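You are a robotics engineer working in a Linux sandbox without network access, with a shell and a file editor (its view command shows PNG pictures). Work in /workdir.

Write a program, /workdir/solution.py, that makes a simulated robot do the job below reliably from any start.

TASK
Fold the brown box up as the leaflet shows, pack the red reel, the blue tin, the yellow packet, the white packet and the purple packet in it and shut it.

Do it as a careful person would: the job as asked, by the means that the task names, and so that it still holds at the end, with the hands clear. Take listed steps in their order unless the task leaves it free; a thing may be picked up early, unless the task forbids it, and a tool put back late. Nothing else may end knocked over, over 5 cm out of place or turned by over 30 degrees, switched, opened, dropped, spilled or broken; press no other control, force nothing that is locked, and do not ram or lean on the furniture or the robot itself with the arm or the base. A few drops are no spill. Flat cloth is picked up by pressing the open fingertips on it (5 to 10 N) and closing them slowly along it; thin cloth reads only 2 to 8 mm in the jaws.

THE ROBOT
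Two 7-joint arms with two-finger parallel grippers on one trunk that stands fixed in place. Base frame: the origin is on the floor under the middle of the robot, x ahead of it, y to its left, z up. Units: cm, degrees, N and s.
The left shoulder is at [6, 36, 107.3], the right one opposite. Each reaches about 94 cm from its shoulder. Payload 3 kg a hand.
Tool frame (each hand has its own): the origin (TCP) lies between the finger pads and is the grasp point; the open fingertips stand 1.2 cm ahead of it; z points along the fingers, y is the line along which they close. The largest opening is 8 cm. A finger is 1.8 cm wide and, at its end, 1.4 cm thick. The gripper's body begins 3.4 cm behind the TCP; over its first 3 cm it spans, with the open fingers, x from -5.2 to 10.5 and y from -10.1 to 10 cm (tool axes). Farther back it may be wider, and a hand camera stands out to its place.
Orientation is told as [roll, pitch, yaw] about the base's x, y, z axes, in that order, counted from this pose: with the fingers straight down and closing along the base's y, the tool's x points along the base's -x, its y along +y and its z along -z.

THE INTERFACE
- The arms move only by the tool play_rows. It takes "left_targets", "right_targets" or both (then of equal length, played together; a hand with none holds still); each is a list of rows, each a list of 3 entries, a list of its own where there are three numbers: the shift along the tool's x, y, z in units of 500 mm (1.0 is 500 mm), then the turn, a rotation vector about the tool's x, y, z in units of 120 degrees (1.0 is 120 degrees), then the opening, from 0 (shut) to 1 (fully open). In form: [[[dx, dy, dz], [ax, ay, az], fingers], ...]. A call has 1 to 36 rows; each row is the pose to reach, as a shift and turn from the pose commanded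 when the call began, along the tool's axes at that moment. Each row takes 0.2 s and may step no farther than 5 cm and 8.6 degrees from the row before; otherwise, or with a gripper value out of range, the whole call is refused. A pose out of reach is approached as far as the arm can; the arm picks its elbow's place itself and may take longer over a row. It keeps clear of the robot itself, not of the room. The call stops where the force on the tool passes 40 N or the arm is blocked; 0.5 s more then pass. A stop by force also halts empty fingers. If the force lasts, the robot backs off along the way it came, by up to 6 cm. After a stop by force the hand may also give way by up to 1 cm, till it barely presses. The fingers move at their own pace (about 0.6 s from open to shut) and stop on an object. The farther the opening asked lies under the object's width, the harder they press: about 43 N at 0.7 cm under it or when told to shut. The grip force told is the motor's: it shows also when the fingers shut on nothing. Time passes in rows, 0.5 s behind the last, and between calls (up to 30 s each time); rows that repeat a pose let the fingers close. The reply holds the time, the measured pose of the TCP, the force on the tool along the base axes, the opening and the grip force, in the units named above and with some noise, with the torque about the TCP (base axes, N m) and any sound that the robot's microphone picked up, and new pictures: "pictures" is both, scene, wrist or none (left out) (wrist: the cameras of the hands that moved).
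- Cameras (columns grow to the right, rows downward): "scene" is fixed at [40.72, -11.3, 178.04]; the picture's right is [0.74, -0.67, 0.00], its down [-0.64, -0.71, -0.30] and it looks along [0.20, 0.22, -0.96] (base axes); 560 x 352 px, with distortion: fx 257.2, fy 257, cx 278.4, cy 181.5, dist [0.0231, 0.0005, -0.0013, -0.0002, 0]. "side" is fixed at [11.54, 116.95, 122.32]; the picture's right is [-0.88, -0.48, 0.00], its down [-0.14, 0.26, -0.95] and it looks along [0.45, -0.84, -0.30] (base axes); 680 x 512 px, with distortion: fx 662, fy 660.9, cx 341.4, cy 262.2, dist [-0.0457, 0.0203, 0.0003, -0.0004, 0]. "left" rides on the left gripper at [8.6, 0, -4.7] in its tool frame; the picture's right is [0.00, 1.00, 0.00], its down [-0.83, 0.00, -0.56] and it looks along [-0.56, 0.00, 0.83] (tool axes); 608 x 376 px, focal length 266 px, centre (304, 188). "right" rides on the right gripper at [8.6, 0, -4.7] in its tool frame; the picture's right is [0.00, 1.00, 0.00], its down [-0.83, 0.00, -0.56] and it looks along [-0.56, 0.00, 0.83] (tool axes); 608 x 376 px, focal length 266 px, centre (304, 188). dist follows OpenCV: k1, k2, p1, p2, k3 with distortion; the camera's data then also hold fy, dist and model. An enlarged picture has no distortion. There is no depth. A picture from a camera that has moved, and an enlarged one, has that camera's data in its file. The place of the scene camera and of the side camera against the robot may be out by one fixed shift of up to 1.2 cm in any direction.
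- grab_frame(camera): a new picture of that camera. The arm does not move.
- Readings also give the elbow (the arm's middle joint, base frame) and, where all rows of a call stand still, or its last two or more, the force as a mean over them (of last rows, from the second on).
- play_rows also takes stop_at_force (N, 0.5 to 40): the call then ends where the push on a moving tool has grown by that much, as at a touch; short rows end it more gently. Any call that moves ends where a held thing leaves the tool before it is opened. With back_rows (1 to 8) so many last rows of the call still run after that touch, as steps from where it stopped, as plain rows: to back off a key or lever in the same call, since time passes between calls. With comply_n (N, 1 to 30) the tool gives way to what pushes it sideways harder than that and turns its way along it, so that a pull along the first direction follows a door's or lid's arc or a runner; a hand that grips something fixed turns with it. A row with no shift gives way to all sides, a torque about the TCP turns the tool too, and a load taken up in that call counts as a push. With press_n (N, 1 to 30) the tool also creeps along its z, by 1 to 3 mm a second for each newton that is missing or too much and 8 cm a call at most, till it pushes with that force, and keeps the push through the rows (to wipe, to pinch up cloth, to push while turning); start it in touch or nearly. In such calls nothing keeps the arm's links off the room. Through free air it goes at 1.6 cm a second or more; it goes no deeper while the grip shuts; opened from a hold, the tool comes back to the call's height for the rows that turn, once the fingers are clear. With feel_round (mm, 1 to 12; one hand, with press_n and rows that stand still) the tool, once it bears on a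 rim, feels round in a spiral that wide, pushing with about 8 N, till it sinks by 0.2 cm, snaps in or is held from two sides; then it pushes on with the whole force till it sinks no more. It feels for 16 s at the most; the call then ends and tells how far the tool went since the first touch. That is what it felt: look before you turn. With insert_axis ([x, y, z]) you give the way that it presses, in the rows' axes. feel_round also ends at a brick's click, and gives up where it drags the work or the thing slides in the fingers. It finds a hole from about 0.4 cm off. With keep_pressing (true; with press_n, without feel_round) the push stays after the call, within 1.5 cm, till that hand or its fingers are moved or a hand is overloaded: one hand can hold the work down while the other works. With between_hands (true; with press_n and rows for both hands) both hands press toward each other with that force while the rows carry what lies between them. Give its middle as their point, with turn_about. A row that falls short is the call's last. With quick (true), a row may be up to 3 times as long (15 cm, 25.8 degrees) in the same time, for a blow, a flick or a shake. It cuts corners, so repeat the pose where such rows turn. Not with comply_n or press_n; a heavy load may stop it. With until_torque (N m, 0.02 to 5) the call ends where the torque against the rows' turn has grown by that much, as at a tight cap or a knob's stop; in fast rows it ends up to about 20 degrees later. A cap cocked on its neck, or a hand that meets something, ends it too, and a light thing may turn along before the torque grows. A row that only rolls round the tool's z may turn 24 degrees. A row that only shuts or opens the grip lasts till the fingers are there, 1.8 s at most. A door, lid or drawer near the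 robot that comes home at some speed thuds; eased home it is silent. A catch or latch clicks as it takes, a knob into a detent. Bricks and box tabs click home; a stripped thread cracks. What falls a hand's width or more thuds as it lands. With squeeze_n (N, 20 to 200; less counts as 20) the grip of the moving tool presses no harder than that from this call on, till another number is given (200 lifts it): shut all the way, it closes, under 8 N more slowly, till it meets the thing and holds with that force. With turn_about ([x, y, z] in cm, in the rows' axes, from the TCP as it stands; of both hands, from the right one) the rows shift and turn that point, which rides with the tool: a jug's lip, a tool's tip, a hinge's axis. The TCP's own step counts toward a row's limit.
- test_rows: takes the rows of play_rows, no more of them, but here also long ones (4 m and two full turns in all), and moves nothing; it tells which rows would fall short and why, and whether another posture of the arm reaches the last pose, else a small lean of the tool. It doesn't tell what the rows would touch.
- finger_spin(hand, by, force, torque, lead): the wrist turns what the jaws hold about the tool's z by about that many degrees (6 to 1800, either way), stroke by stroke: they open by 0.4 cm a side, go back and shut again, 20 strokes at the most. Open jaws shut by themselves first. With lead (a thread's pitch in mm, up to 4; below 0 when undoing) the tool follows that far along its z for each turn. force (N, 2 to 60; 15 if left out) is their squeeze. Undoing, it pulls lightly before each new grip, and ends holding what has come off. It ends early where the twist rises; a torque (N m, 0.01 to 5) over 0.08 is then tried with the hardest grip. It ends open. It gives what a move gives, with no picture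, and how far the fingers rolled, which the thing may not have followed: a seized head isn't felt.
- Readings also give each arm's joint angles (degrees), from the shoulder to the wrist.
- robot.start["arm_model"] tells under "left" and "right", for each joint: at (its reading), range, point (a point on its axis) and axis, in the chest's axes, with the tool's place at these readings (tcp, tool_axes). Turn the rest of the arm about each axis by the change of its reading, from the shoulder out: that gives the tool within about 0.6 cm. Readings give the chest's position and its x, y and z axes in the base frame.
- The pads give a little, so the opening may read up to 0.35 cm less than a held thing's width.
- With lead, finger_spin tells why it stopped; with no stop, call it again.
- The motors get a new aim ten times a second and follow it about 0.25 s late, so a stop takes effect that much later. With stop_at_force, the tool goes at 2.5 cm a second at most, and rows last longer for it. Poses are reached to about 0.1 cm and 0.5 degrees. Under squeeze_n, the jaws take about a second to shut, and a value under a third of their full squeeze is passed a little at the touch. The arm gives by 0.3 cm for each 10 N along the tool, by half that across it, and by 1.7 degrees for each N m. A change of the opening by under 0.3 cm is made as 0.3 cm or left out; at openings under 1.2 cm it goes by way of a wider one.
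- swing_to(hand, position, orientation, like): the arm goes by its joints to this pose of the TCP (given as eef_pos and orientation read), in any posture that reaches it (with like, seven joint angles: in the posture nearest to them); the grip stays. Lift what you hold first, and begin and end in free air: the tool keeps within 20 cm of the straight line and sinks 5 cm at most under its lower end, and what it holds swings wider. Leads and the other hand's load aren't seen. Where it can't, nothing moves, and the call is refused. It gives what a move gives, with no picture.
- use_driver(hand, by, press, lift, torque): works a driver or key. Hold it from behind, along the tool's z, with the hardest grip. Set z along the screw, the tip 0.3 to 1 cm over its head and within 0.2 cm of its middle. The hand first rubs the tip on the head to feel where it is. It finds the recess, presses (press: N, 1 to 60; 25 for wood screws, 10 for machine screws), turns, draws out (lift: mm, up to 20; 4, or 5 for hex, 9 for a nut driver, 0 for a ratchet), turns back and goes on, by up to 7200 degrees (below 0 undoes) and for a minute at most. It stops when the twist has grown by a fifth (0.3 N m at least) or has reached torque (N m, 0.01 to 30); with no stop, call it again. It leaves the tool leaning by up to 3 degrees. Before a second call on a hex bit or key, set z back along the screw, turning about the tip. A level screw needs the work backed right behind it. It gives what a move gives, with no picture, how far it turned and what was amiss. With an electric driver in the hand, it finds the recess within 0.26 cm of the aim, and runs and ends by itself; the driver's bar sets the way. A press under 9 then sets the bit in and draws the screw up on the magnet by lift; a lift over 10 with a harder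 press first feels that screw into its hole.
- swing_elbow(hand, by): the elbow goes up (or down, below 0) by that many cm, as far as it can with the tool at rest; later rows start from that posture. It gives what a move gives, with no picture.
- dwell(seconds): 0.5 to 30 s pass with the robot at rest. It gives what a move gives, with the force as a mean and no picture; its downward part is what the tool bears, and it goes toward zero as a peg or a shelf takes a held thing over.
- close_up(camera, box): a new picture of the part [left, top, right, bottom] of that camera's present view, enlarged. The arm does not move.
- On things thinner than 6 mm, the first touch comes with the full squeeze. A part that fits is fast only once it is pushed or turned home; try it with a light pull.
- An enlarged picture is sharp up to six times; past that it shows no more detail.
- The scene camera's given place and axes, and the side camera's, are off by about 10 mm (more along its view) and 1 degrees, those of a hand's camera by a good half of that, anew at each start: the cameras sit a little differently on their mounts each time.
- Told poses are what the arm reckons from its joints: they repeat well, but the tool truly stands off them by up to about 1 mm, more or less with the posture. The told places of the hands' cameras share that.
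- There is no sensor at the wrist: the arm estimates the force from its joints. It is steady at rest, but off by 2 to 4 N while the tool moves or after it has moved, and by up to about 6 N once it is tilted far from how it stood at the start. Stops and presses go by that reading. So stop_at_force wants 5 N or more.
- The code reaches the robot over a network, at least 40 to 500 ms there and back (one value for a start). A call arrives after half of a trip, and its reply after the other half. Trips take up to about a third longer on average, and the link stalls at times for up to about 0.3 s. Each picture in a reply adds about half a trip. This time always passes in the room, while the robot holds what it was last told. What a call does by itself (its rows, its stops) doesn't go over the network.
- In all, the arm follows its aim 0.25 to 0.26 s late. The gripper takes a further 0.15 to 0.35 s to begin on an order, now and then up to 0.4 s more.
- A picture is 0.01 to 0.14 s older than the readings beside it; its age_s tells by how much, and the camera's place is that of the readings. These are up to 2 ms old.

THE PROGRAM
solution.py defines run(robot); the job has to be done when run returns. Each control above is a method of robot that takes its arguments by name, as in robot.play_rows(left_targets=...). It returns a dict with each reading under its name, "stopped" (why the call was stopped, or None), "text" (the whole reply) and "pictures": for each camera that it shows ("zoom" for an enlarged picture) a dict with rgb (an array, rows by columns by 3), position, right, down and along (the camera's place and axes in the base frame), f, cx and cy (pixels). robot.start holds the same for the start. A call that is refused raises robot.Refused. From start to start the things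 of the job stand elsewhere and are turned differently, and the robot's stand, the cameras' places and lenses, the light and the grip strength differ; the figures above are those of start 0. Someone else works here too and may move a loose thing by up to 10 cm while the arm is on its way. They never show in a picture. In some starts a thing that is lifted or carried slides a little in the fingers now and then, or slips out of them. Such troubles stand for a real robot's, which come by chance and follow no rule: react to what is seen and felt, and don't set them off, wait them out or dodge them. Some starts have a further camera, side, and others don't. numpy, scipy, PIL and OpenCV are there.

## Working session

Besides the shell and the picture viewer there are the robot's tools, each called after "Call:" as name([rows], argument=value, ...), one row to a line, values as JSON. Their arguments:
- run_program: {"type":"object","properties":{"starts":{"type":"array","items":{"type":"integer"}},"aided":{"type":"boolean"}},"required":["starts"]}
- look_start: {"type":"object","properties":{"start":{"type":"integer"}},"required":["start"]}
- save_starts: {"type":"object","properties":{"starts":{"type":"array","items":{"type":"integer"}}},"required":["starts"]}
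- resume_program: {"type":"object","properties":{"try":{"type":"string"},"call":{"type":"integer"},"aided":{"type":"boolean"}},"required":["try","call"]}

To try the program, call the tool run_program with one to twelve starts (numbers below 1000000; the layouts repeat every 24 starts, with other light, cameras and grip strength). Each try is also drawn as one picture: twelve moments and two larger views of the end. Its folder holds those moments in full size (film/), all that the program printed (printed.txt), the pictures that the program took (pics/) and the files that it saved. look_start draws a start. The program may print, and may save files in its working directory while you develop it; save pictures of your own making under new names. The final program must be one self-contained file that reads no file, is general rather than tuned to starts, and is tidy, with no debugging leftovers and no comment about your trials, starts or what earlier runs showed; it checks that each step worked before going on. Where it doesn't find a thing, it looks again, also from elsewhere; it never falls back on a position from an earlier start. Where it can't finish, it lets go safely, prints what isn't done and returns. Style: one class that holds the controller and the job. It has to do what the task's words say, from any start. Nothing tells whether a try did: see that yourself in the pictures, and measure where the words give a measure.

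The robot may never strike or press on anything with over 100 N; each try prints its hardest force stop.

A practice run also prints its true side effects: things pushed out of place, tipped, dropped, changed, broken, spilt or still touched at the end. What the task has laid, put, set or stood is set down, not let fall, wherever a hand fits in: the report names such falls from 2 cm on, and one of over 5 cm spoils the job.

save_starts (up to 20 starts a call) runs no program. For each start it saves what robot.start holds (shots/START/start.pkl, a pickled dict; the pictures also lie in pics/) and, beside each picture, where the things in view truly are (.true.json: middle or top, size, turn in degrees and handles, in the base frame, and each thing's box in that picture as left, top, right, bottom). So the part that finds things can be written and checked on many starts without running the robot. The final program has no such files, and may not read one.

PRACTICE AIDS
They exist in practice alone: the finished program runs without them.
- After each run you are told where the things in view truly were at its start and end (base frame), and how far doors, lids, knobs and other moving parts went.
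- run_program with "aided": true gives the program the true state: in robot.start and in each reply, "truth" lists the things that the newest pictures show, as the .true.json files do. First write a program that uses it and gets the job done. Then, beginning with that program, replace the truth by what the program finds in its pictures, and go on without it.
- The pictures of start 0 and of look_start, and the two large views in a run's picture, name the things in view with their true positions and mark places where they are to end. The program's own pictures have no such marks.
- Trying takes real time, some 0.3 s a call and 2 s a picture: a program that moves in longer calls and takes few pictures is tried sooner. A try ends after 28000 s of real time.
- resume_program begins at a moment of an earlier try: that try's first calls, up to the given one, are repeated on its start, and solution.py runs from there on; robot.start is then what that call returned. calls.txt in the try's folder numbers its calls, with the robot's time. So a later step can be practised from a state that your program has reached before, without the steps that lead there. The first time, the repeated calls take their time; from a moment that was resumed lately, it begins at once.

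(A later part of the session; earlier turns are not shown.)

```bash
cd /workdir && cat dev/src/50_fold.py dev/src/90_job.py
```

```text
    # ---------------------------------------------------------------- folding

    def pin(self, point, axes, opening, depth):
        """The pose in which the fingertips press on card at a point; below 0 they hover."""
        return self.pose(vec(*point[:2], THICK - depth + 0.9 * abs(axes[2, 0])), axes, opening)

    def ramp(self, hinge, out, opening, radius, angle, gap=None, roll=0):
        """The pose in which slanted fingers bear a panel from below, at that angle.

        Behind a panel on the far side the hand starts more upright, to stay within reach.
        """
        lean = np.interp(angle, (40, 125), (10, 35)) if out[0] < 0 else 35
        camera = -X if out[0] else out
        edge = -0.9 * (camera @ out)
        if angle > 145:
            edge, radius = -edge, radius - 1.8 + min(1, (angle - 145) / 12)
        if gap is None:
            gap = 0.8 * np.tan(np.radians(np.clip(90 - lean - angle, 0, 55)))
        point = hinge + radius * raised(out, angle) + (THICK / 2 + gap) * raised(out, angle - 90)
        return self.pose(point, aim(camera, lean, out) @ turn(X, roll), opening, (edge, 0, 1.2))

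    def bend_far(self, name):
        """Starts the crease of a far panel: it is pinned down while the blank is tipped up."""
        half, width, y, roll = (10.15, 5.3, 1, 0) if "side" in name else (9.7, 4.5, 22, -18)
        pin = partial(self.pin, (-half - 1.7, y + 4), aim(-X, 10), 3)
        ramp = partial(self.ramp, vec(-half, y - 1, THICK / 2), X, 0, roll=roll)
        radius = 2 * half + width - 0.8
        ready = ramp(radius + 2.5, 0, 1.4)
        self.travel(left=self.above(ready, 4), right=pin(-0.7))
        self.go("right", pin(1.3), step=0.4, hold=1)
        self.go("left", ready, ramp(radius, 0, 1.4), *(ramp(radius, a) for a in sweep(0, 40)),
                step=1.5)
        with suppress(RuntimeError):
            self.go("left", *(ramp(radius, a) for a in sweep(40, 60)), step=1.5, hold=1)
        self.wait(4)
        self.go("left", *(ramp(radius, a) for a in sweep(56, 25)), step=1.8)
        self.move({"left": [*(ramp(radius, a) for a in (20, 15, 10, 5, 0)), ramp(radius, 0, 1.6)],
                   "right": [pin(1.3)] * 2 + [pin(0.9), pin(0.6), pin(0.4)]}, step=1.2)
        self.go("right", pin(-2), step=0.4)
        self.move({"left": [ready, self.above(ready)], "right": [self.above(pin(0))]})

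    def crease(self, name, hinge, width, top, opening, pin):
        """Bends a panel to `top` and holds it there, as card springs about halfway back.

        One hand pins the blank down. The other comes from below, beyond the table's edge,
        or from behind where the panel already stands up a little.
        """
        out = PANELS[name][2]
        push, hold = ("left", "right") if out[0] > 0 else ("right", "left")
        ramp, radius = partial(self.ramp, vec(*hinge, THICK / 2), out, opening), width - 0.8
        start = max(self.angles.get(name, 0) - 10, 28 if out[0] < 0 else 0)
        under = ramp(radius, start, None if start else 1.4)
        ready = (under[0] + (1.5 if start else 2.5) * self.box_axes() @ out, *under[1:])
        self.travel(**{push: self.above(ready, 4), hold: pin(-0.7)})
        self.go(hold, pin(0.95), step=0.4, hold=1)
        self.go(push, ready, under, *(ramp(radius, a) for a in sweep(start, top)), step=0.7, hold=1)
        if top > 145:
            self.go(push, (2 * self.goal[push][0] - self.measured(push)[0], None, None), hold=2)
        self.wait(5)
        loose = top / 2 - 5
        self.go(push, *(ramp(radius, a) for a in sweep(top, loose)), step=1.2)
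        clear = ramp(radius + 2.5, loose)
        self.move({push: [clear, self.above(clear)], hold: [pin(-0.7), self.above(pin(0))]})

    def fold_side(self, name):
        out = PANELS[name][2]
        self.crease(name, (10.15 * out[0], -5 * min(out[0], 0)), 5.3, 141, 3,
                    partial(self.pin, (-0.5 - 3 * out[0], 1), aim(-out), 8))

    def fold_wing(self, name):
        out = PANELS[name][2]
        self.crease(name, (9.7 * out[0], 23.8), 4.5, 162, 4,
                    partial(self.pin, (-0.5 - 1.5 * out[0], 22), aim(-out, 12), 4))

    def fold_flap(self, name):
        self.crease(name, (self.overhang(33) + 2.3, 30.25), 4.55, 135, 0,
                    partial(self.pin, (-1, 22), aim(-Y, 12), 8))

    def fold_ear(self, name):
        """Swings an ear inward with one finger, then pinches it against its side wall."""
        parent, _, along, _ = PANELS[name]
        out, wall = PANELS[parent][2], self.angles[parent]
        push, hold, top = ("left", "right", 144) if "front" in name else ("right", "left", 160)
        up, inward = raised(out, wall), raised(out, wall + 90)
        axes = turn(np.cross(Z, out), 90 - wall) @ aim(along, 25)
        hinge = 10.15 * out + 8.31 * along + THICK / 2 * Z
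        side = np.sign(axes[:, 1] @ inward)

        def behind(angle, opening=4.5, height=3.5, gap=0):
            point = (hinge + height * up + 3.4 * (cos(angle) * along + sin(angle) * inward)
                     + (THICK / 2 + gap) * (sin(angle) * along - cos(angle) * inward))
            face = opening / 2 + FINGER * np.clip((100 - angle) / 20, 0, 1)
            return self.pose(point, axes, opening, (-0.9, side * face, 1.2))

        def pinched(angle):
            return behind(angle, 3.4 * sin(angle) + THICK / 2 * (1 + abs(cos(angle))))

        pin = partial(self.pin, -7 * along, aim(X * HANDS[hold]), 8)
        self.travel(**{push: self.above(behind(0, gap=1.2), 10), hold: pin(-0.7)})
        self.go(hold, pin(0.8), step=0.4, hold=1)
        self.go(push, behind(0, gap=1.2))
        self.go(push, *map(behind, (0, 15, 30, 45, 60, 75, 90, 102)), step=0.9)
        for angle in range(112, top, 16):
            self.go(push, pinched(angle), step=0.4, hold=1)
        self.go(push, pinched(top), step=0.3, hold=3)
        self.wait(4.5)
        self.go(push, pinched(top - 20), pinched(112), step=0.4, hold=1)
        self.go(push, behind(102), behind(85), behind(65), behind(65, height=7), step=1.2)
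        self.move({push: [self.above(self.goal[push])], hold: [pin(-0.7), self.above(pin(0))]})

    def roll_front(self, _):
        """Raises the front wall and rolls the inner wall over the ears.

        The other hand holds a side wall upright, whose end stops the front wall.
        """
        hinge, side = vec(2.5, -8.65, THICK / 2), np.sign(aim(X)[:, 1] @ Y)

        def behind(wall, bend, lean=25, opening=5.5, radius=4.5, gap=0):
            along, under = raised(-Y, wall + bend), raised(-Y, wall + bend - 90)
            closing = raised(Y, lean)
            point = (hinge + 5.31 * raised(-Y, wall) + radius * along + (THICK / 2 + gap) * under
                     + 0.67 * raised(-Y, wall + min(bend / 2, 48))
                     - FINGER * (closing if closing @ under < 0 else along))
            if opening is None:
                opening = point[1] + 8.8
            return self.pose(point, aim(X, lean, -Y), opening, (0, side * opening / 2, 1.2))

        def clamp(height, opening, x=-10.15):
            return self.pose((x, 6, height), aim(Y), opening)

        ramp = partial(self.ramp, vec(self.overhang(-20) + 3.5, *hinge[1:]), -Y, 0)
        self.travel(left=self.above(ramp(13, 0, 1.3), 5), right=clamp(7, 4, -10.8))
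        self.go("right", clamp(1.3, 4, -10.8), step=1.2)
        self.go("right", clamp(1.3, 0), step=0.2, hold=6, squeeze_n=200)
        self.go("right", clamp(0.6, 0), step=0.2)
        self.go("left", ramp(13, 0, 1.3), ramp(10, 0, 1.3), *(ramp(10, a) for a in sweep(0, 75)),
                step=1, hold=3)
        self.go("left", *(ramp(10, a) for a in sweep(75, 40)), ramp(14, 25), step=1.5)
        self.travel(left=behind(20, 0, opening=0, radius=8, gap=0.6))
        self.go("left", *(behind(a, 0, opening=0, gap=np.interp(a, (20, 60), (0.6, 0)))
                          for a in (20, 25, 35, 45, 55, 65, 75)), behind(85, 0), step=1)
        self.go("left", *(behind(90, bend) for bend in range(0, 61, 10)), step=0.7)
        self.go("left", *(behind(90, bend) for bend in (70, 80, 90)), step=0.5)
        self.go("left", behind(89, 100, 18), behind(88, 110, 9), behind(88, 120, 0), step=0.5, hold=1)
        self.go("left", *(behind(90, bend, 0, None) for bend in (130, 140)), step=0.5, hold=1)
        self.go("left", *(behind(90, bend, 0, None) for bend in (148, 155)), step=0.5, hold=1)
        self.latch_front()
        self.grip("right", 3)
        self.lift("left", "right", step=1.2)

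    def latch_front(self):
        """Squares the rim with the palm, then pinches and presses till the tabs click home."""
        def astride(y, height, opening, hold=3, **options):
            self.go("left", self.pose((2.5, y, height), aim(X), opening), step=0.2, hold=hold,
                    **options)

        self.heard = ""
        astride(-7.8, 1.5, 2.1)
        astride(-7.7, 0.2, 2.8)
        astride(-7.5, -0.1, 2.8)
        self.wait(3)
        astride(-7.5, 1.6, 2.8)
        for _ in range(3):
            astride(-8.33, 1.4, 0, 8, squeeze_n=20)
            astride(-8.33, 0.3, 0, stop_at_force=30)
            self.grip("left", 3)
            astride(-8.3, 1.6, 3)
            astride(-8.25, -0.1, 3)
            astride(-8.3, 1.6, 3)
            if "click" in self.heard:
                return
        raise RuntimeError("the tabs don't click into their slots")

    def raise_back(self, _):
        """Lifts the lid by its end, then pushes the back wall upright from behind."""
        hinge = vec(self.overhang(30) + 3, 8.65, THICK / 2)

        def behind(angle, radius, depth=0, lean=35):
            axes = aim(Y, lean)
            point = hinge + radius * raised(Y, angle) + THICK / 2 * raised(Y, angle - 90)
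            return self.pose(point + depth * axes[:, 2], axes, 0, TOE)

        self.travel(left=self.pose((0, -8.32, 7), aim(X), 3),
                    right=self.above(behind(0, 24.3, 1.6), 4))
        self.go("left", self.pose((0, -8.32, 1.6), aim(X)), step=0.8)
        self.go("left", self.pose((0, -8.3, 0.1), aim(X)), step=0.2, hold=1)
        self.grip("left", 0)
        self.go("right", behind(0, 24.3, 1.6), behind(0, 22.1, 1.6),
                *(behind(a, 21.5, 1.2 + 0.04 * a) for a in (3, 8, 15)), step=0.8, hold=1)
        self.go("right", *(behind(a, 21.5, 1.2 + 0.04 * a) for a in (22, 30, 38, 46, 54)),
                behind(62, 17.5), behind(70, 17.5), step=1.3, hold=1)
        self.go("right", *(self.pose((hinge[0], y, z), aim(Y, 42), 0, TOE)
                           for y, z in ((13, 15), (12.4, 9), (12.3, 3.7))), step=1.2, hold=1)
        self.go("right", *(behind(a, 4.6, lean=42) for a in (55, 65, 75, 85, 94)), step=0.7, hold=1)
        self.wait(5)
        self.go("right", *(self.pose((hinge[0], y, z), aim(Y, 42), 0, TOE)
                           for y, z in ((13.5, 4.7), (22.5, 7.7))), step=1.5)
        self.grip("left", 4)
        self.lift("left")

    def shut(self, _):
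        """Lowers the lid with one hand; the other backs the front wall and tucks the flap in."""
        def on_lid(wall, lid, radius, gap=0):
            point = (vec(0, 8.65, THICK / 2) + 5.3 * raised(Y, wall) + radius * raised(Y, wall + lid)
                     + (THICK / 2 + gap) * raised(Y, wall + lid - 90))
            return self.pose(point, aim(Y, np.clip(176 - wall - lid, 0, 35)), 6, TOE)

        def in_front(y, height, at=TOE):
            return self.pose((0, y, height), aim(-Y, 35), 5, at)

        lid = self.angles["lid"] + 5
        self.travel(left=in_front(-10, 4.8), right=on_lid(30, lid - 20, 8))
        self.go("left", in_front(-8.8, 4.8), step=0.4)
        self.go("right", *(on_lid(wall, lid, 3) for wall in range(40, 91, 10)), step=1.2, hold=1)
        self.go("right", on_lid(90, 42, 3.5), step=1, hold=1)
        self.go("right", on_lid(90, 55, 3.7), on_lid(90, 68, 4), step=0.5, hold=1)
        self.go("left", in_front(-11, 5.5), in_front(-11, 8.6), in_front(-7, 8.6), step=0.6, hold=1)
        self.move({"left": [in_front(-7.4, 7.2)], "right": [on_lid(90, 79, 4.2)]}, step=0.3, hold=1)
        self.go("left", in_front(-11, 9), step=0.6)
        self.go("right", on_lid(90, 84, 5), on_lid(90, 90, 5.5), on_lid(90, 90, 6, -0.4),
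                step=0.3, hold=2)
        self.go("left", in_front(-6, 9, HEEL), in_front(-6, 5.0, HEEL), step=0.5, hold=2)
        self.wait(6)
        self.lift("left", "right", height=14, step=1)

    # ---------------------------------------------------------------- the job

    def withdraw(self):
        """Lets go and takes both hands up."""
        self.carrying = False
        for hand in HANDS:
            with suppress(RuntimeError):
                self.grip(hand, min(self.reading[f"{hand}_width"] + 1, 8))
                self.lift(hand, step=1.5)

    def fold(self, name, action, rest):
        """Folds a panel, and checks that it comes to rest at the angle that it should."""
        if not self.angles.get("back"):
            self.lay_out()
        before, trouble = dict(self.angles), None
        try:
            action(name)
        except RuntimeError as error:
            trouble = error
            self.withdraw()
        self.angles.update(rest)
        angle = self.measure(name, self.look())
        if trouble or angle < rest[name] - 11:
            self.angles = {**before, name: angle}
            raise trouble or RuntimeError(f"the {name} doesn't stay folded")

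    def clear_table(self):
        self.lay_out()
        for name in self.by_nearness():
            self.stow(name, self.work_area())
        self.look()

    def push_on(self):
        """Pushes the box wholly onto the table."""
        def beside(x):
            return self.pose((x, 0, 2.5), aim(X), 8, TOE)

        self.travel(left=beside(12))
        self.go("left", beside(3), step=0.7, hold=1)
        self.go("left", beside(5))
        self.lift("left")
        self.box[0] += 7.3
        self.look()

    def steps(self):
        tray = dict.fromkeys([n for n in PANELS if n.endswith(("side", "front ear"))]
                             + ["front", "rim", "inner"], 90)
        folds = [("far side", self.bend_far, {"far side": 26})]
        folds += [(name, self.fold_side, {name: 80}) for name in ("far side", "near side")]
        folds += [(name, self.fold_ear, {name: 84 if "front" in name else 98})
                  for name in ("far front ear", "near front ear", "far back ear", "near back ear")]
        folds += [("front", self.roll_front, tray), ("far wing", self.bend_far, {"far wing": 25})]
        folds += [(name, self.fold_wing, {name: 97}) for name in ("far wing", "near wing")]
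        folds += [("flap", self.fold_flap, {"flap": 79}),
                  ("back", self.raise_back, {"back": 45, "lid": 20})]
        return ([("find the blank and the things", self.survey),
                 ("lay the blank out", self.clear_table)]
                + [(f"fold the {fold[0]}", partial(self.fold, *fold)) for fold in folds]
                + [(f"pack the {name}", partial(self.pack, name)) for name in SLOTS]
                + [("shut the box", partial(self.fold, "lid", self.shut,
                                            dict.fromkeys(("back", "lid", "flap"), 90))),
                   ("push the box onto the table", self.push_on)])

    def attempt(self, step, times=4):
        """Does a step, and after a mishap lets go and does it again."""
        for left in reversed(range(times)):
            try:
                return step()
            except (RuntimeError, self.robot.Refused):
                self.withdraw()
                if not left:
                    raise

    def work(self):
        steps = self.steps()
        for index, (_, step) in enumerate(steps):
            try:
                self.attempt(step)
            except (RuntimeError, self.robot.Refused) as trouble:
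                undone = dict.fromkeys(name for name, _ in steps[index:])
                print(f"Stopped, as {trouble}. Not done:", ", ".join(undone))
                return
        print("The box is folded, packed and shut.")


def run(robot):
    BoxPacker(robot).work()
```

```bash
cd /workdir && cat dev/src/30_vision.py dev/src/35_items.py
```

```text
    # ---------------------------------------------------------------- pictures

    def develop(self, camera, picture):
        """Adds to a picture its colours relative to the table's."""
        rgb = cv2.GaussianBlur(picture["rgb"].astype(np.float32), (0, 0), 0.7)
        log = np.log(rgb + 6)
        chroma = log[..., [0, 2]] - log[..., [1]]
        sample = chroma[::3, ::3][log[::3, ::3, 1] > 3.8]
        tint = self.tints[camera]
        for radius in (0.13, 0.1, 0.07, 0.05):
            near = sample[np.linalg.norm(sample - tint, axis=1) < radius]
            if len(near) > 0.02 * len(sample):
                tint = np.median(near, axis=0)
        self.tints[camera] = tint
        chroma = (chroma - tint).astype(np.float32)
        warmth = rgb[..., 0] - np.exp(tint[0] - tint[1] + 0.05) * rgb[..., 2]
        card = (np.linalg.norm(chroma - CARD, axis=2) < 0.14) & (log[..., 1] > 3.0)
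        colours = [thing[0] for thing in ITEMS.values()] + [np.multiply(CARD, k) for k in (0, 0.5, 1)]
        kind = np.argmin([np.sum((chroma - colour) ** 2, axis=2) for colour in colours], axis=0)
        shade = np.log(cv2.GaussianBlur(rgb.mean(axis=2), (0, 0), 1) + 10)
        picture = dict(picture, camera=camera, chroma=chroma, kind=kind,
                       slope=np.dstack(np.gradient(shade)[::-1]),
                       warmth=warmth.astype(np.float32), card=card.astype(np.float32),
                       axes=np.column_stack([picture[k] for k in ("right", "down", "along")]))
        picture["hidden"] = self.silhouette(picture, self.fingers(camera)) > 0
        picture["card"][picture["hidden"]] = np.nan
        return picture

    def fingers(self, camera):
        """The corners of the fingers that a camera has before it."""
        if camera not in HANDS:
            return []
        (position, axes), half = self.measured(camera), self.reading[f"{camera}_width"] / 2
        finger = np.array([(x, half + y, z) for x in (-1.3, 1.3)
                           for y, z in ((-0.4, 1.6), (1.7, 1.6), (3, -0.6), (3, -3), (-0.4, -3))])
        return [finger * (1, side, 1) @ axes.T + position for side in (1, -1)]

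    def snap(self, *cameras):
        return [self.develop(camera, self.call("grab_frame", camera=camera)["pictures"][camera])
                for camera in cameras]

    def project(self, picture, points, mount=None):
        mount = self.mounts[picture["camera"]] if mount is None else mount
        tilt = Rotation.from_rotvec(mount[3:], degrees=True).as_matrix()
        local = ((points - picture["position"]) @ picture["axes"] - mount[:3]) @ tilt
        depth = np.maximum(local[..., 2], 1.0)
        x, y = local[..., 0] / depth, local[..., 1] / depth
        if picture.get("dist") is not None:
            k1, k2, p1, p2, k3 = picture["dist"]
            r = x * x + y * y
            gain = 1 + k1 * r + k2 * r ** 2 + k3 * r ** 3
            x, y = (x * gain + 2 * p1 * x * y + p2 * (r + 2 * x * x),
                    y * gain + p1 * (r + 2 * y * y) + 2 * p2 * x * y)
        return np.stack([picture["cx"] + picture["f"] * x,
                         picture["cy"] + picture.get("fy", picture["f"]) * y], axis=-1)

    @staticmethod
    def sample(image, pixels, outside=np.nan):
        return cv2.remap(image, pixels.astype(np.float32), None, cv2.INTER_LINEAR,
                         borderValue=(outside,) * 4)

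    def top_view(self, picture, image, grid, height, outside=np.nan):
        """An image of the picture as it lies on a level plane, at the grid's points."""
        points = np.dstack([grid, np.full(grid.shape[:2], height)])
        return self.sample(image, self.project(picture, points), outside)

    @staticmethod
    def grid(x0=25, x1=120, y0=-85, y1=85, cell=CELL):
        return np.dstack(np.meshgrid(np.arange(x0, x1, cell), np.arange(y0, y1, cell),
                                     indexing="ij"))

    def silhouette(self, picture, bodies):
        mask = np.zeros(picture["card"].shape, np.uint8)
        for corners in bodies:
            hull = cv2.convexHull(np.int32(np.clip(self.project(picture, corners), -3e3, 3e3) * 8))
            cv2.fillConvexPoly(mask, hull, 1, shift=3)
        return mask.astype(np.float32)

    # ---------------------------------------------------------------- finding the box

    def outline(self, picture, trusted, reach):
        """Points on the box's outline, with their normals and places as found in the picture."""
        bodies = solids(self.angles)
        mask = self.silhouette(picture, [self.to_base(c) for c in bodies.values()])
        points, normals = [], []
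        for name in trusted:
            pixels = self.project(picture, self.to_base(bodies[name]))
            hull = cv2.convexHull(pixels.astype(np.float32), returnPoints=False).ravel()
            for a, b in zip(hull, np.roll(hull, -1)):
                along = pixels[b] - pixels[a]
                count = int(min(np.linalg.norm(along), 400) / 4)
                normal = unit((along[1], -along[0])) if count else None
                for share in (np.arange(count) + 0.5) / max(count, 1):
                    points.append(bodies[name][a] + share * (bodies[name][b] - bodies[name][a]))
                    normals.append(normal)
        if not points:
            return np.zeros((0, 3)), np.zeros((0, 2)), np.zeros((0, 2))
        points, normals = np.array(points), np.array(normals)
        pixels = self.project(picture, self.to_base(points))
        steps = np.arange(-reach - 4, reach + 4.1, 0.5)
        rays = pixels[:, None] + steps[:, None] * normals[:, None]
        free = self.sample(mask, rays[:, (steps >= 2) & (steps <= 6)]).max(axis=1) < 0.5
        slope = -np.gradient(ndimage.gaussian_filter1d(self.sample(picture["warmth"], rays), 1.5),
                             axis=1)
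        card = self.sample(picture["card"], rays)
        fits = (card[:, :-16] + card[:, 2:-14] > 1) & (card[:, 14:-2] + card[:, 16:] < 1)
        score = np.nan_to_num(slope[:, 8:-8] * fits)
        best = score.argmax(axis=1) + 8
        rows = np.arange(len(points))
        before, peak, after = (slope[rows, best + k] for k in (-1, 0, 1))
        keep = free & (score.max(axis=1) > 1) & (peak >= before) & (peak > after)
        shift = 0.25 * (after - before)[keep] / (2 * peak - before - after)[keep]
        found = pixels[keep] + (steps[best[keep]] + shift)[:, None] * normals[keep]
        return points[keep], normals[keep], found

    def fit_box(self, pictures, trusted, reaches=(20, 10, 5, 3), calibrate=False):
        """Fits the box's place to its outline; returns how many points agree with the fit.

        To calibrate, the cameras' places on their mounts are fitted too.
        """
        cameras = sorted({p["camera"] for p in pictures}) if calibrate else []
        spread = np.ravel([[1.0 if camera == "scene" else 0.5] * 6 for camera in cameras])

        def misses(values):
            mounts = {**self.mounts, **dict(zip(cameras, values[3:].reshape(-1, 6)))}
            out = [0.5 * values[3:] / spread]
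            for picture, (points, normals, found) in zip(pictures, marks):
                pixels = self.project(picture, self.to_base(points, values[:3]),
                                      mounts[picture["camera"]])
                out.append(np.sum(normals * (pixels - found), axis=1))
            return np.concatenate(out)

        for reach in reaches:
            marks = [self.outline(picture, trusted, reach) for picture in pictures]
            if sum(len(mark[0]) for mark in marks) < 20:
                return 0
            start = np.concatenate([self.box, *(self.mounts[camera] for camera in cameras)])
            result = least_squares(misses, start, loss="cauchy", f_scale=reach / 5, max_nfev=25)
            self.box = result.x[:3]
            self.mounts.update(zip(cameras, result.x[3:].reshape(-1, 6)))
        return int(np.sum(np.abs(result.fun) < 1.0))

    def measure(self, name, pictures):
        """The angle at which a panel agrees best with the card and the edges in the pictures."""
        _, hinge, out, outline = PANELS[name]
        free = (np.array(outline) - hinge) @ out[:2] > 0.5
        edges = np.flatnonzero(free | np.roll(free, -1))
        pictures = [picture for picture in pictures if picture["camera"] in HANDS]

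        def score(angle):
            bodies = solids({**self.angles, name: angle})
            corners = bodies[name].reshape(2, -1, 3).mean(axis=0)
            area, contrast = 0, []
            for picture in pictures:
                mask = self.silhouette(picture, [self.to_base(c) for c in bodies.values()])
                area += np.nansum(mask * (picture["card"] - 0.5))
                for ends in zip(corners[edges], np.roll(corners, -1, axis=0)[edges]):
                    count = int(3 * np.linalg.norm(ends[1] - ends[0])) + 2
                    pixels = self.project(picture, self.to_base(np.linspace(*ends, count)))
                    normal = unit((pixels[-1] - pixels[0] + 1e-6)[::-1] * (1, -1))
                    rays = pixels[:, None] + np.arange(-2, 3)[:, None] * normal
                    slope = np.nan_to_num(self.sample(picture["slope"], rays)) @ normal
                    contrast.extend(np.minimum(np.abs(slope).max(axis=1) / 0.03, 1))
            return area / 400 + np.mean(contrast)

        return max(range(0, 125, 4), key=score)

    def search_box(self, pictures):
        """Finds the box roughly after it has been pushed some way."""
        grid, margin, options = self.grid(cell=1), 14, []
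        seen = [np.pad(np.nan_to_num(self.top_view(p, p["card"], grid, self.table) - 0.4), margin)
                for p in pictures]
        for twist in range(-40, 41, 4):
            box = self.box + (0, 0, twist)
            bodies = [self.to_base(corners, box) for corners in solids(self.angles).values()]
            score = sum(cv2.matchTemplate(
                view, self.top_view(p, self.silhouette(p, bodies), grid, self.table, 0), cv2.TM_CCORR)
                for p, view in zip(pictures, seen))
            shift = np.subtract(np.unravel_index(score.argmax(), score.shape), margin)
            options.append((score.max(), box + (*shift, 0)))
        self.box = max(options, key=lambda option: option[0])[1]

    def spot_blank(self, picture):
        """Finds the flat blank, and by its size the table's height, without any first guess."""
        cell, plane = 0.5, self.reading["chest position"][2] - 30
        grid, depth = self.grid(10, 130, -80, 80, cell), picture["position"][2] - plane
        seen = ndimage.binary_opening(self.top_view(picture, picture["card"], grid, plane, 0) > 0.5)
        blob = ndimage.binary_fill_holes(largest(ndimage.binary_closing(seen)))
        if not blob.any():
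            return False
        model_grid = self.grid(-16, 16, -21, 36, cell)
        model = np.zeros(model_grid.shape[:2], np.uint8)
        for *_, outline in PANELS.values():
            cv2.fillConvexPoly(model, np.int32((outline - model_grid[0, 0])[:, ::-1] / cell * 8),
                               1, shift=3)
        shape = model_grid[ndimage.binary_erosion(model) > 0]
        scale = np.sqrt((len(shape) + model.sum()) / 2 / blob.sum())
        middle, below = grid[blob].mean(axis=0), picture["position"][:2]

        def overlap(yaw):
            points = middle + (shape - shape.mean(axis=0)) @ turn(Z, yaw)[:2, :2].T / scale
            return ndimage.map_coordinates(blob, ((points - grid[0, 0]) / cell).T, order=0).mean()

        yaw = max(range(360), key=overlap)
        origin = below + (middle - below) * scale - turn(Z, yaw)[:2, :2] @ shape.mean(axis=0)
        self.box, self.table = vec(*origin, yaw), picture["position"][2] - depth * scale
        return overlap(yaw) > 0.9 and 0.6 < scale < 1.8

    def find_edge(self, pictures):
        """The x of the table's near edge."""
        grid, starts = self.grid(25, 75, -50, 50), []
        for picture in pictures:
            off = np.linalg.norm(self.top_view(picture, picture["chroma"], grid, self.table), axis=2)
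            green = ndimage.binary_opening(off < 0.12, np.ones((9, 1)))
            first = green.argmax(axis=0)
            columns = np.flatnonzero(first > 4)
            columns = columns[np.isfinite(off[first[columns] - 4, columns])]
            starts.extend(grid[first[columns], columns, 0] - CELL / 2)
        starts = np.array(starts)
        support = np.abs(starts[:, None] - starts) < 0.4
        return float(starts[support[support.sum(axis=1).argmax()]].mean())


    # ---------------------------------------------------------------- finding the things

    @staticmethod
    def covers(name, place, points, grow=0):
        """Which of the points a thing covers when it lies at (x, y, yaw)."""
        _, length, width, _, is_round = ITEMS[name]
        local = np.abs((points - place[:2]) @ turn(Z, place[2])[:2, :2])
        if is_round:
            return np.linalg.norm(local, axis=-1) < length / 2 + grow
        return (local[..., 0] < length / 2 + grow) & (local[..., 1] < width / 2 + grow)

    def likeness(self, name, pictures, grid, bottom):
        """How much each point of the grid looks like the thing, at its foot and at its top."""
        total, weights = 0, 1e-9
        for picture in pictures:
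            kind = picture["kind"]
            image = np.where(kind == list(ITEMS).index(name), 1.0, 0.45 * (kind < len(ITEMS)))
            image = np.where(picture["hidden"], np.nan, image).astype(np.float32)
            view = np.minimum(*(self.top_view(picture, image, grid, bottom + height)
                                for height in (0, ITEMS[name][3])))
            offset = np.dstack([grid, np.full(view.shape, bottom)]) - picture["position"]
            weight = np.isfinite(view) / np.sum(offset ** 2, axis=2)
            total, weights = total + weight * np.nan_to_num(view), weights + weight
        return (total / weights).astype(np.float32)

    def match(self, name, pictures, grid, allowed, bottom=0, step=15):
        """The thing's best place (x, y, yaw) on the allowed part of a grid, and its score."""
        cell = grid[1, 0, 0] - grid[0, 0, 0]
        reach = cell * np.ceil(5.5 / cell)
        around = self.grid(-reach, reach + cell / 2, -reach, reach + cell / 2, cell)
        likeness = cv2.GaussianBlur(self.likeness(name, pictures, grid, self.table + bottom),
                                    (0, 0), 0.3 / cell)
        best = (-1, None)
        for yaw in range(0, 1 if ITEMS[name][4] else 180, step):
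            inside = self.covers(name, (0, 0, yaw), around)
            ring = self.covers(name, (0, 0, yaw), around, 1) & ~inside
            score = allowed * cv2.filter2D(likeness, -1, inside / inside.sum() - ring / ring.sum())
            if score.max() > best[0]:
                best = score.max(), vec(*grid[np.unravel_index(score.argmax(), score.shape)], yaw)
        return best

    def find_items(self, names, pictures):
        """Looks for the named things all over the table, the surest ones first."""
        grid = self.grid()
        allowed = self.ground & (grid[..., 0] > self.edge)
        for name in set(self.items) - set(names):
            allowed &= ~self.covers(name, self.items[name], grid, 1)
        names = list(names)
        for name in names:
            self.items.pop(name, None)
        while names:
            found = {name: self.match(name, pictures, grid, allowed) for name in names}
            name = max(names, key=lambda n: found[n][0])
            if found[name][0] < 0.25:
                return
            self.items[name] = found[name][1]
            allowed &= ~self.covers(name, self.items[name], grid, 1)
            names.remove(name)

    def refine_item(self, name, pictures, radius=3, bottom=0):
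        """Measures a thing's place again, near where it was; tells whether it is there."""
        x, y, _ = self.items[name]
        grid = self.grid(x - radius - 6, x + radius + 6, y - radius - 6, y + radius + 6, 0.1)
        allowed = np.linalg.norm(grid - (x, y), axis=2) < radius
        score, place = self.match(name, pictures, grid, allowed, bottom, step=2)
        if score > 0.3:
            self.items[name] = place
        return score > 0.3

    def map_table(self, pictures):
        """Maps where the table's top is, and where the leaflet stands on it."""
        grid = self.grid()
        green = np.zeros(grid.shape[:2], bool)
        for picture in pictures:
            off = np.linalg.norm(self.top_view(picture, picture["chroma"], grid, self.table), axis=2)
            green |= ndimage.binary_opening(off < 0.1, iterations=3)
        top = (green | self.shadow([self.box], grid, 1.5)) & (grid[..., 0] > self.edge)
        top = cv2.morphologyEx(top.astype(np.uint8), cv2.MORPH_CLOSE, np.ones((37, 37))) > 0
        self.ground = largest(top)
        span = self.ground[grid[:, 0, 0] < self.edge + 25].mean(axis=0) > 0.15
        behind = ~self.ground & span & (grid[..., 0] > self.edge + 25)
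        self.leaflet = largest(ndimage.binary_opening(behind, np.ones((25, 25))))

    def shadow(self, boxes, grid, grow=0, height=0):
        """Which points of a grid lie under panels of that height, with the box at any place given."""
        cell, mask = grid[1, 0, 0] - grid[0, 0, 0], np.zeros(grid.shape[:2], np.uint8)
        for corners in solids(self.angles).values():
            for box in boxes if corners[:, 2].max() > height else ():
                cells = (self.to_base(corners, box)[:, :2] - grid[0, 0])[:, ::-1] / cell
                cv2.fillConvexPoly(mask, cv2.convexHull(np.int32(cells * 8)), 1, shift=3)
        return ndimage.distance_transform_edt(mask == 0) * cell <= grow
```

```bash
cd /workdir && cat dev/src/40_layout.py dev/src/60_pack.py; cat dev/build.py; cat dev/rep.py
```

```text
    # ---------------------------------------------------------------- looking about

    def park(self, *hands):
        """Takes hands out to the sides, from where their cameras overlook the table."""
        height = self.reading["chest position"][2] - 5
        self.move({hand: [(vec(*self.goal[hand][0][:2], max(self.goal[hand][0][2], height)), None, None),
                          (vec(34, 58 * HANDS[hand], height), aim(vec(-1, -0.6 * HANDS[hand], 0)), 8)]
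                   for hand in hands}, step=4)
        for hand in hands:
            self.spread_elbow(hand)

    def survey(self):
        """Finds the blank, the table and the things, and calibrates the cameras on the blank."""
        self.park(*HANDS)
        pictures = self.snap("scene", *HANDS)
        if not self.spot_blank(pictures[0]):
            self.go("left", (vec(60, 5, self.goal["left"][0][2] + 25), aim(-X, -30), 8))
            if not self.spot_blank(self.snap("left")[0]):
                raise RuntimeError("the blank is nowhere to be seen")
            self.park("left")
        self.feel_table()
        middle = np.clip(self.to_base(MIDDLE), (55, -10, 0), (68, 8, np.inf))
        for dx, dy, height, camera, lean in ((0, 21, 26, 90, 0), (2, 22, 22, 60, -8),
                                             (-6, 19, 20, 135, 16), (-10, 22, 24, 180, -18)):
            with suppress(RuntimeError):
                self.move({hand: [(middle + (dx, side * dy, height),
                                   aim(level(side * camera), lean), 8)]
                           for hand, side in HANDS.items()}, step=4)
            pictures += self.snap(*HANDS)
        if self.fit_box(pictures, PANELS, (30, 20, 10, 5, 3, 3), calibrate=True) < 300:
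            raise RuntimeError("the blank's outline can't be made out")
        self.edge = self.find_edge(pictures[3:7])
        self.map_table(pictures)
        self.find_items(ITEMS, pictures)
        for name in ITEMS:
            if name not in self.items:
                self.search_item(name)

    def feel_table(self):
        """Touches the blank's floor, which gives the table's height exactly."""
        hand = "left" if self.box[1] > 0 else "right"
        axes = aim(HANDS[hand] * Y) @ turn(Z, self.box[2])
        self.travel(**{hand: self.pose(5 * Z, axes, 0)})
        if not self.go(hand, self.pose(-5 * Z, axes), step=0.4, stop_at_force=8):
            raise RuntimeError("the table can't be felt")
        self.table = self.measured(hand)[0][2] - TIP[2] - THICK
        self.lift(hand)

    def search_item(self, name):
        """Looks for a thing from one place after another."""
        for x, y, camera in ((0, 0, 0), (25, 35, 180), (8, 42, 90), (22, 26, 90)):
            if y:
                self.travel(**{hand: (vec(min(self.edge + x, 72), side * y, self.table + 24),
                                      aim(level(side * camera)), 8) for hand, side in HANDS.items()})
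            else:
                self.park(*HANDS)
            self.find_items([name], self.snap("scene", *HANDS))
            if name in self.items:
                return
        raise RuntimeError(f"the {name} is nowhere to be seen")

    def look(self):
        """Takes the hands to either end of the box, and finds the box again in their pictures."""
        middle = self.to_base(MIDDLE)
        self.travel(**{hand: (middle + (2, 23 * side, 22), aim(side * Y), 8)
                       for hand, side in HANDS.items()})
        pictures = self.snap("scene", *HANDS)
        trusted = self.trusted()
        if self.fit_box(pictures, trusted) < 40:
            self.search_box(pictures)
            if self.fit_box(pictures, trusted) < 30:
                raise RuntimeError("the box can't be made out")
        return pictures

    def trusted(self):
        """The panels that lie flat or are locked upright."""
        names = []
        for name, (parent, *_) in PANELS.items():
            if self.angles.get(name, 0) in (0, 90) and (parent is None or parent in names):
                names.append(name)
        return names

    # ---------------------------------------------------------------- dragging the blank

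    def route(self):
        """The box's way to its working place, where it overhangs the edge, as legs of places."""
        twist = wrap(120 - self.box[2]) + 60
        count = max(1, int(np.ceil(abs(twist) / 45)))
        stops = [vec(*self.to_base(MIDDLE)[:2], self.box[2])]
        stops += [vec(self.edge + (INSET if leg == count else 8), LATERAL - MIDDLE[1],
                      self.box[2] + twist * leg / count) for leg in range(1, count + 1)]
        return [[place - turn(Z, place[2]) @ MIDDLE
                 for place in np.linspace(start, start + 1.05 * (end - start), 9)]
                for start, end in zip(stops, stops[1:])]

    def drag(self, places):
        """Presses on the card with both hands and draws it through the places."""
        spots = [(x, y, THICK) for x in range(-6, 5, 2) for y in range(17, 28, 2)]
        spots += [(x, -8.3, 5.6) if self.angles.get("front") else (x, -17, THICK) for x in (-4, 0, 4)]
        if not self.angles:
            spots += [(x, y, THICK) for x in range(-13, 14, 2) for y in range(-12, 13, 2)]
        spots = np.array(spots, float)
        tracks = np.array([self.to_base(spots, place) for place in places])
        middle = np.mean([self.to_base(MIDDLE, place) for place in places], axis=0)
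        chosen = {}
        for hand, side in HANDS.items():
            reach = np.linalg.norm((tracks - self.shoulder(hand))[..., :2], axis=2).max(axis=0)
            offset = tracks.mean(axis=0) - middle
            merit = -abs(side * offset[:, 1] - 16) - 0.5 * abs(offset[:, 0] - 1)
            usable = (tracks[..., 0].min(axis=0) > self.edge + 3) & (reach < 77)
            chosen[hand] = spots[np.argmax(merit - 100 * ~usable)]
        apart = (chosen["left"] - chosen["right"]) * (1, 1, 0)

        def pressing(hand, depth):
            return self.pose(chosen[hand] - depth * Z, aim(HANDS[hand] * apart), 0)

        self.travel(**{hand: pressing(hand, -1) for hand in HANDS})
        self.move({hand: [pressing(hand, 0.45)] for hand in HANDS}, step=0.4, hold=1)
        paths = {hand: [] for hand in HANDS}
        for self.box in places:
            for hand in HANDS:
                paths[hand].append(pressing(hand, 0.45))
        self.move(paths, step=0.9, hold=1)
        self.lift(*HANDS)

    def lay_out(self):
        """Brings the box to its working place."""
        for _ in range(10):
            askew = max(abs(self.overhang(y) - INSET) for y in (-10, 33))
            if askew < 1.2 and cos(self.box[2]) < -0.9 and abs(self.box[1] - LATERAL) < 2:
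                return
            route = self.route()
            swept = self.shadow([place for leg in route for place in leg], self.grid(cell=1), 5)
            for name in self.by_nearness():
                if self.under(name, swept):
                    self.stow(name, swept | self.work_area())
            self.drag(route[0])
            self.look()
        raise RuntimeError("the box can't be drawn to the table's edge")

    # ---------------------------------------------------------------- sliding the things

    def hand_for(self, name):
        return "left" if self.items[name][1] > -3 else "right"

    def by_nearness(self):
        """The things, those that are farthest from the middle of the table first."""
        return sorted(self.items, key=lambda name: -abs(self.items[name][1]))

    def under(self, name, area):
        """Whether a thing's middle lies in an area, given on a grid of 1 cm."""
        row, column = np.round(self.items[name][:2] - self.grid()[0, 0]).astype(int)
        return area[row, column]

    def work_area(self):
        """Where a thing's middle may not lie while the hands work on the box."""
        x, y = np.moveaxis(self.grid(cell=1) - (self.edge + INSET, LATERAL), 2, 0)
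        return ((-41 < y) & (y < 25) & (x < 21)) | ((-27 < y) & (y < 8)) | ((-48 < y) & (y < 35) & (x < 8))

    def clearances(self, name):
        """For each point of the table, how far a thing there would be from all that matters."""
        grid, step = self.grid(cell=1), int(1 / CELL)
        others = np.zeros(grid.shape[:2], bool)
        for other in set(self.items) - {name}:
            others |= self.covers(other, self.items[other], grid)
        free = {"rim": self.ground[::step, ::step], "leaflet": ~self.leaflet[::step, ::step],
                "box": ~self.shadow([self.box], grid), "others": ~others,
                "walls": ~self.shadow([self.box], grid, height=4)}
        gaps = {key: ndimage.distance_transform_edt(mask) for key, mask in free.items()}
        gaps["shoulder"] = np.linalg.norm(grid - self.shoulder(self.hand_for(name))[:2], axis=2)
        return gaps

    def handy(self, name, spare=0):
        """Where on the table a thing can be gripped from above."""
        gaps = self.clearances(name)
        return ((gaps["shoulder"] < 77 - spare) & (gaps["leaflet"] > 10 + spare)
                & (gaps["walls"] > 9 + spare) & (gaps["box"] > 2 + spare) & (gaps["others"] > 5 + spare) & (gaps["rim"] > 2 + 2 * spare))

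    def way_out(self, name, taken):
        """The shortest way past all else to a handy place outside the taken area."""
        gaps = self.clearances(name)
        cost = 1 + sum(np.maximum(5.5 - gaps[key], 0) ** 2 for key in ("rim", "box", "others"))
        cost += np.maximum(8 - gaps["leaflet"], 0) + np.maximum(gaps["shoulder"] - 82, 0)
        distance = np.where(self.handy(name, 2.5) & ~ndimage.binary_dilation(taken, iterations=2),
                            0, np.inf)
        plus = ndimage.generate_binary_structure(2, 1)
        for _ in range(80):
            distance = np.minimum.reduce([distance, ndimage.minimum_filter(distance, 3) + 1.4 * cost,
                                          ndimage.minimum_filter(distance, footprint=plus) + cost])
        origin = self.grid()[0, 0]
        cells = [np.round(self.items[name][:2] - origin).astype(int)]
        if np.isinf(distance[tuple(cells[0])]):
            raise RuntimeError(f"there is no room for the {name}")
        while distance[tuple(cells[-1])] > 0:
            row, column = cells[-1]
            near = distance[row - 1:row + 2, column - 1:column + 2]
            cells.append(cells[-1] + np.unravel_index(near.argmin(), near.shape) - 1)
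        way = ndimage.uniform_filter1d(np.array(cells, float), 3, axis=0, mode="nearest")
        return self.items[name][:2] + way - way[0]

    def home_in(self, name, hand, pose, bottom=0):
        """Hovers over a thing till it lies where the hand's camera last saw it."""
        for _ in range(5):
            expected = self.items[name].copy()
            hover = pose(self.items[name])
            self.travel(10, **{hand: self.above(hover, 10)})
            if not self.refine_item(name, self.snap(hand), 12, bottom):
                return False
            if np.linalg.norm((self.items[name] - expected)[:2]) < 1.5:
                return True
        return False

    def slide(self, name, hand, plan, bottom=0):
        """Presses a fingertip on a thing and draws it along the planned way, if it is there."""
        def on_top(place, depth=0.25):
            inward = self.shoulder(hand)[:2] - place[:2]
            reach = np.linalg.norm(inward)
            point = vec(*(place[:2] + inward / reach * np.clip(reach - 85, 0, 1.2)),
                        self.table + bottom + ITEMS[name][3] - depth)
            axes = aim(-X, lean, vec(*inward, 0))
            return point - axes @ (HEEL if lean else TIP), axes, 0

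        farthest = np.linalg.norm(plan() - self.shoulder(hand)[:2], axis=1).max()
        lean = np.clip(2.6 * (farthest - 74), 0, 31)
        if not self.home_in(name, hand, on_top, bottom):
            return self.search_item(name)
        way = plan()
        self.go(hand, on_top(way[0], -1))
        self.go(hand, on_top(way[0]), step=0.3, hold=1)
        self.go(hand, *map(on_top, way), step=0.3, hold=1, stop_at_force=20)
        self.lift(hand, height=10)
        self.items[name][:2] = way[-1]
        if not self.refine_item(name, self.snap(hand), 12, bottom):
            self.search_item(name)

    def stow(self, name, taken):
        """Slides a thing out of the taken area, to where it can be picked up."""
        for _ in range(4):
            if self.under(name, self.handy(name) & ~taken):
                return
            hand = self.hand_for(name)
            self.park(*(set(HANDS) - {hand}))
            self.slide(name, hand, partial(self.way_out, name, taken))
        raise RuntimeError(f"the {name} can't be slid out of the way")

    # ---------------------------------------------------------------- packing

    def span(self, name):
        """The thing's size between the fingers."""
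        return ITEMS[name][1 if SLOTS[name][1] is Y else 2]

    def grasp(self, name, hand, place):
        """The pose in which the hand holds a thing that lies on the table."""
        natural = 180 - 50 * HANDS[hand]
        if ITEMS[name][4]:
            cameras = natural + np.arange(-75, 76, 15)
        else:
            camera = place[2] + (90 if SLOTS[name][1] is Y else 0)
            cameras = [natural + wrap(camera - natural, 180)]
        others = [self.items[other][:2] for other in self.items if other != name]

        def crowding(camera):
            fingers = [place[:2] + 4.5 * level(camera + k)[:2] for k in (90, -90)]
            gap = min((np.linalg.norm(f - o) for f in fingers for o in others), default=9)
            return abs(camera - natural) + 100 * max(7 - gap, 0)

        axes = aim(level(min(cameras, key=crowding)))
        return vec(*place[:2], self.table + 0.85 + 1.2), axes, min(self.span(name) + 2.4, 8)

    def pick(self, name, hand):
        if not self.home_in(name, hand, partial(self.grasp, name, hand)):
            raise RuntimeError(f"the {name} isn't where it was")
        pose = self.grasp(name, hand, self.items[name])
        self.go(hand, self.above(pose, 4))
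        if self.go(hand, pose, step=0.5, stop_at_force=8):
            raise RuntimeError(f"something is in the way of the {name}")
        self.go(hand, (None, None, 0), hold=7, squeeze_n=20)
        self.carrying = True
        self.lift(hand, height=4.6, step=1)
        self.check_grip(name, hand)

    def check_grip(self, name, hand):
        if abs(self.reading[f"{hand}_width"] - self.span(name) + 0.1) > 0.6:
            raise RuntimeError(f"the {name} isn't in the fingers")

    def put(self, name, hand):
        """Carries a thing low over the table and round the lid, and sets it down in its slot."""
        slot, closing = SLOTS[name]
        axes = aim(HANDS[hand] * (X if closing is Y else -Y))
        start = self.to_box(self.goal[hand][0])
        way = []
        if start[1] > 4:
            lane = aim(-X)
            way += [self.pose((min(start[0], -10), max(start[1], 30), 3.4), lane),
                    self.pose((-17.5, 26, 7.5), lane), self.pose((-17.5, 4, 7.5), lane),
                    self.pose((-11, -4, 7.5), lane)]
        elif start[1] < -24:
            way += [self.pose((np.clip(start[0], -12, -2), -22, 3.4), axes),
                    self.pose((np.clip(slot[0], -12, -2), -15, 7.5), axes)]
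        else:
            way += [self.above(self.goal[hand], 8.7)]
        self.go(hand, *way, self.pose((*slot, 7.5), axes), step=2.5)
        self.check_grip(name, hand)
        self.go(hand, self.pose((*slot, THICK + 3.3), axes), step=1.5)
        self.go(hand, self.pose((*slot, THICK + 0.8), axes), step=0.3, stop_at_force=6)
        self.carrying = False
        self.grip(hand, self.span(name) + 0.7)
        self.lift(hand, step=1.5)
        self.items[name] = vec(*self.to_base((*slot, 0))[:2], 0)

    def packed(self, name):
        """Whether a thing lies in the box, clear of where the wings and the flap go."""
        grid = self.grid(-16, 16, -16, 16, 0.2)
        under = grid[self.covers(name, self.items[name], self.to_base(np.dstack([grid, grid[..., 0] * 0]))[..., :2])]
        return len(under) > 0 and (under.min(axis=0) > (-9.1, -7.2)).all() and (under.max(axis=0) < (9.1, 8.1)).all()

    def pack(self, name):
        for _ in range(5):
            self.stow(name, np.zeros(self.grid(cell=1).shape[:2], bool))
            hand = self.hand_for(name)
            self.park(*(set(HANDS) - {hand}))
            try:
                self.pick(name, hand)
                self.put(name, hand)
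                self.look()
                if self.refine_item(name, self.snap("left", "scene"), 4, THICK) and self.packed(name):
                    return
            except RuntimeError:
                self.withdraw()
            self.search_item(name)
            if self.packed(name):
                return
        raise RuntimeError(f"the {name} isn't in the box")
#!/usr/bin/env python3
"""build.py [final | key=value ...]: first= last= trace=a,b dump=0 guard=0 resume=run:index extra=file"""
import sys,glob,zlib,base64,pickle
src=''.join(open(f).read() for f in sorted(glob.glob('/workdir/dev/src/*.py')))
if 'final' not in sys.argv:
    o=dict(a.split('=') for a in sys.argv[1:]); state=None; first=int(o.get('first',0))
    if 'resume' in o:
        r,i=o['resume'].split(':'); raw=open(f'/workdir/runs/{r}/state{int(i):02d}.pkl','rb').read(); n,first,_=pickle.loads(raw); print('resume',r,'call',n); state=base64.b64encode(zlib.compress(raw)).decode()
    src+=open('/workdir/dev/wrap.py').read()+f"FIRST,LAST,TRACE,DUMP,GUARD={first},{o.get('last')},{[t for t in o.get('trace','').split(',') if t]},{o.get('dump',1)},{o.get('guard',0)}\nSTATE={state!r}\n"
    if 'extra' in o: src+=open(o['extra']).read()
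open('/workdir/solution.py','w').write(src); compile(src,'solution.py','exec')
"""rep.py RUN: compact summary of each start's log"""
import sys,glob,re,os
for d in sorted(glob.glob(f'/workdir/runs/{sys.argv[1]}_start*')):
    L=open(d+'/log.txt').read().split('\n') if os.path.exists(d+'/log.txt') else []
    print('##',d.split('/')[-1],open(d+'/printed.txt').read().strip()[-150:])
    step=None; M=[]
    for l in L:
        if l.startswith('=='):
            k=l.split()[1]
            if k==step: print('  RETRY',l[3:])
            step=k
        elif 'measure' in l and '!' not in l: M.append('/'.join(re.findall(r'-?\d+(?=\.|\b)',re.sub(r'\.\d+','',l))))
        elif 'survey' in l and '!' not in l: print(' ',l.strip()[:75])
        elif re.search(r'WITHDRAW|MOVED|search|False|Traceback|Error|END|hands|body|force \d|!',l) and not re.search(r'click, click|feel_table: stopped|(roll_front|fold_ear).*held thing',l): print(f'  [{step}]',re.sub(r'; the commanded pose.*|\(the readings.*','',l.strip())[:170])
    print('  angles',' '.join(M))
```

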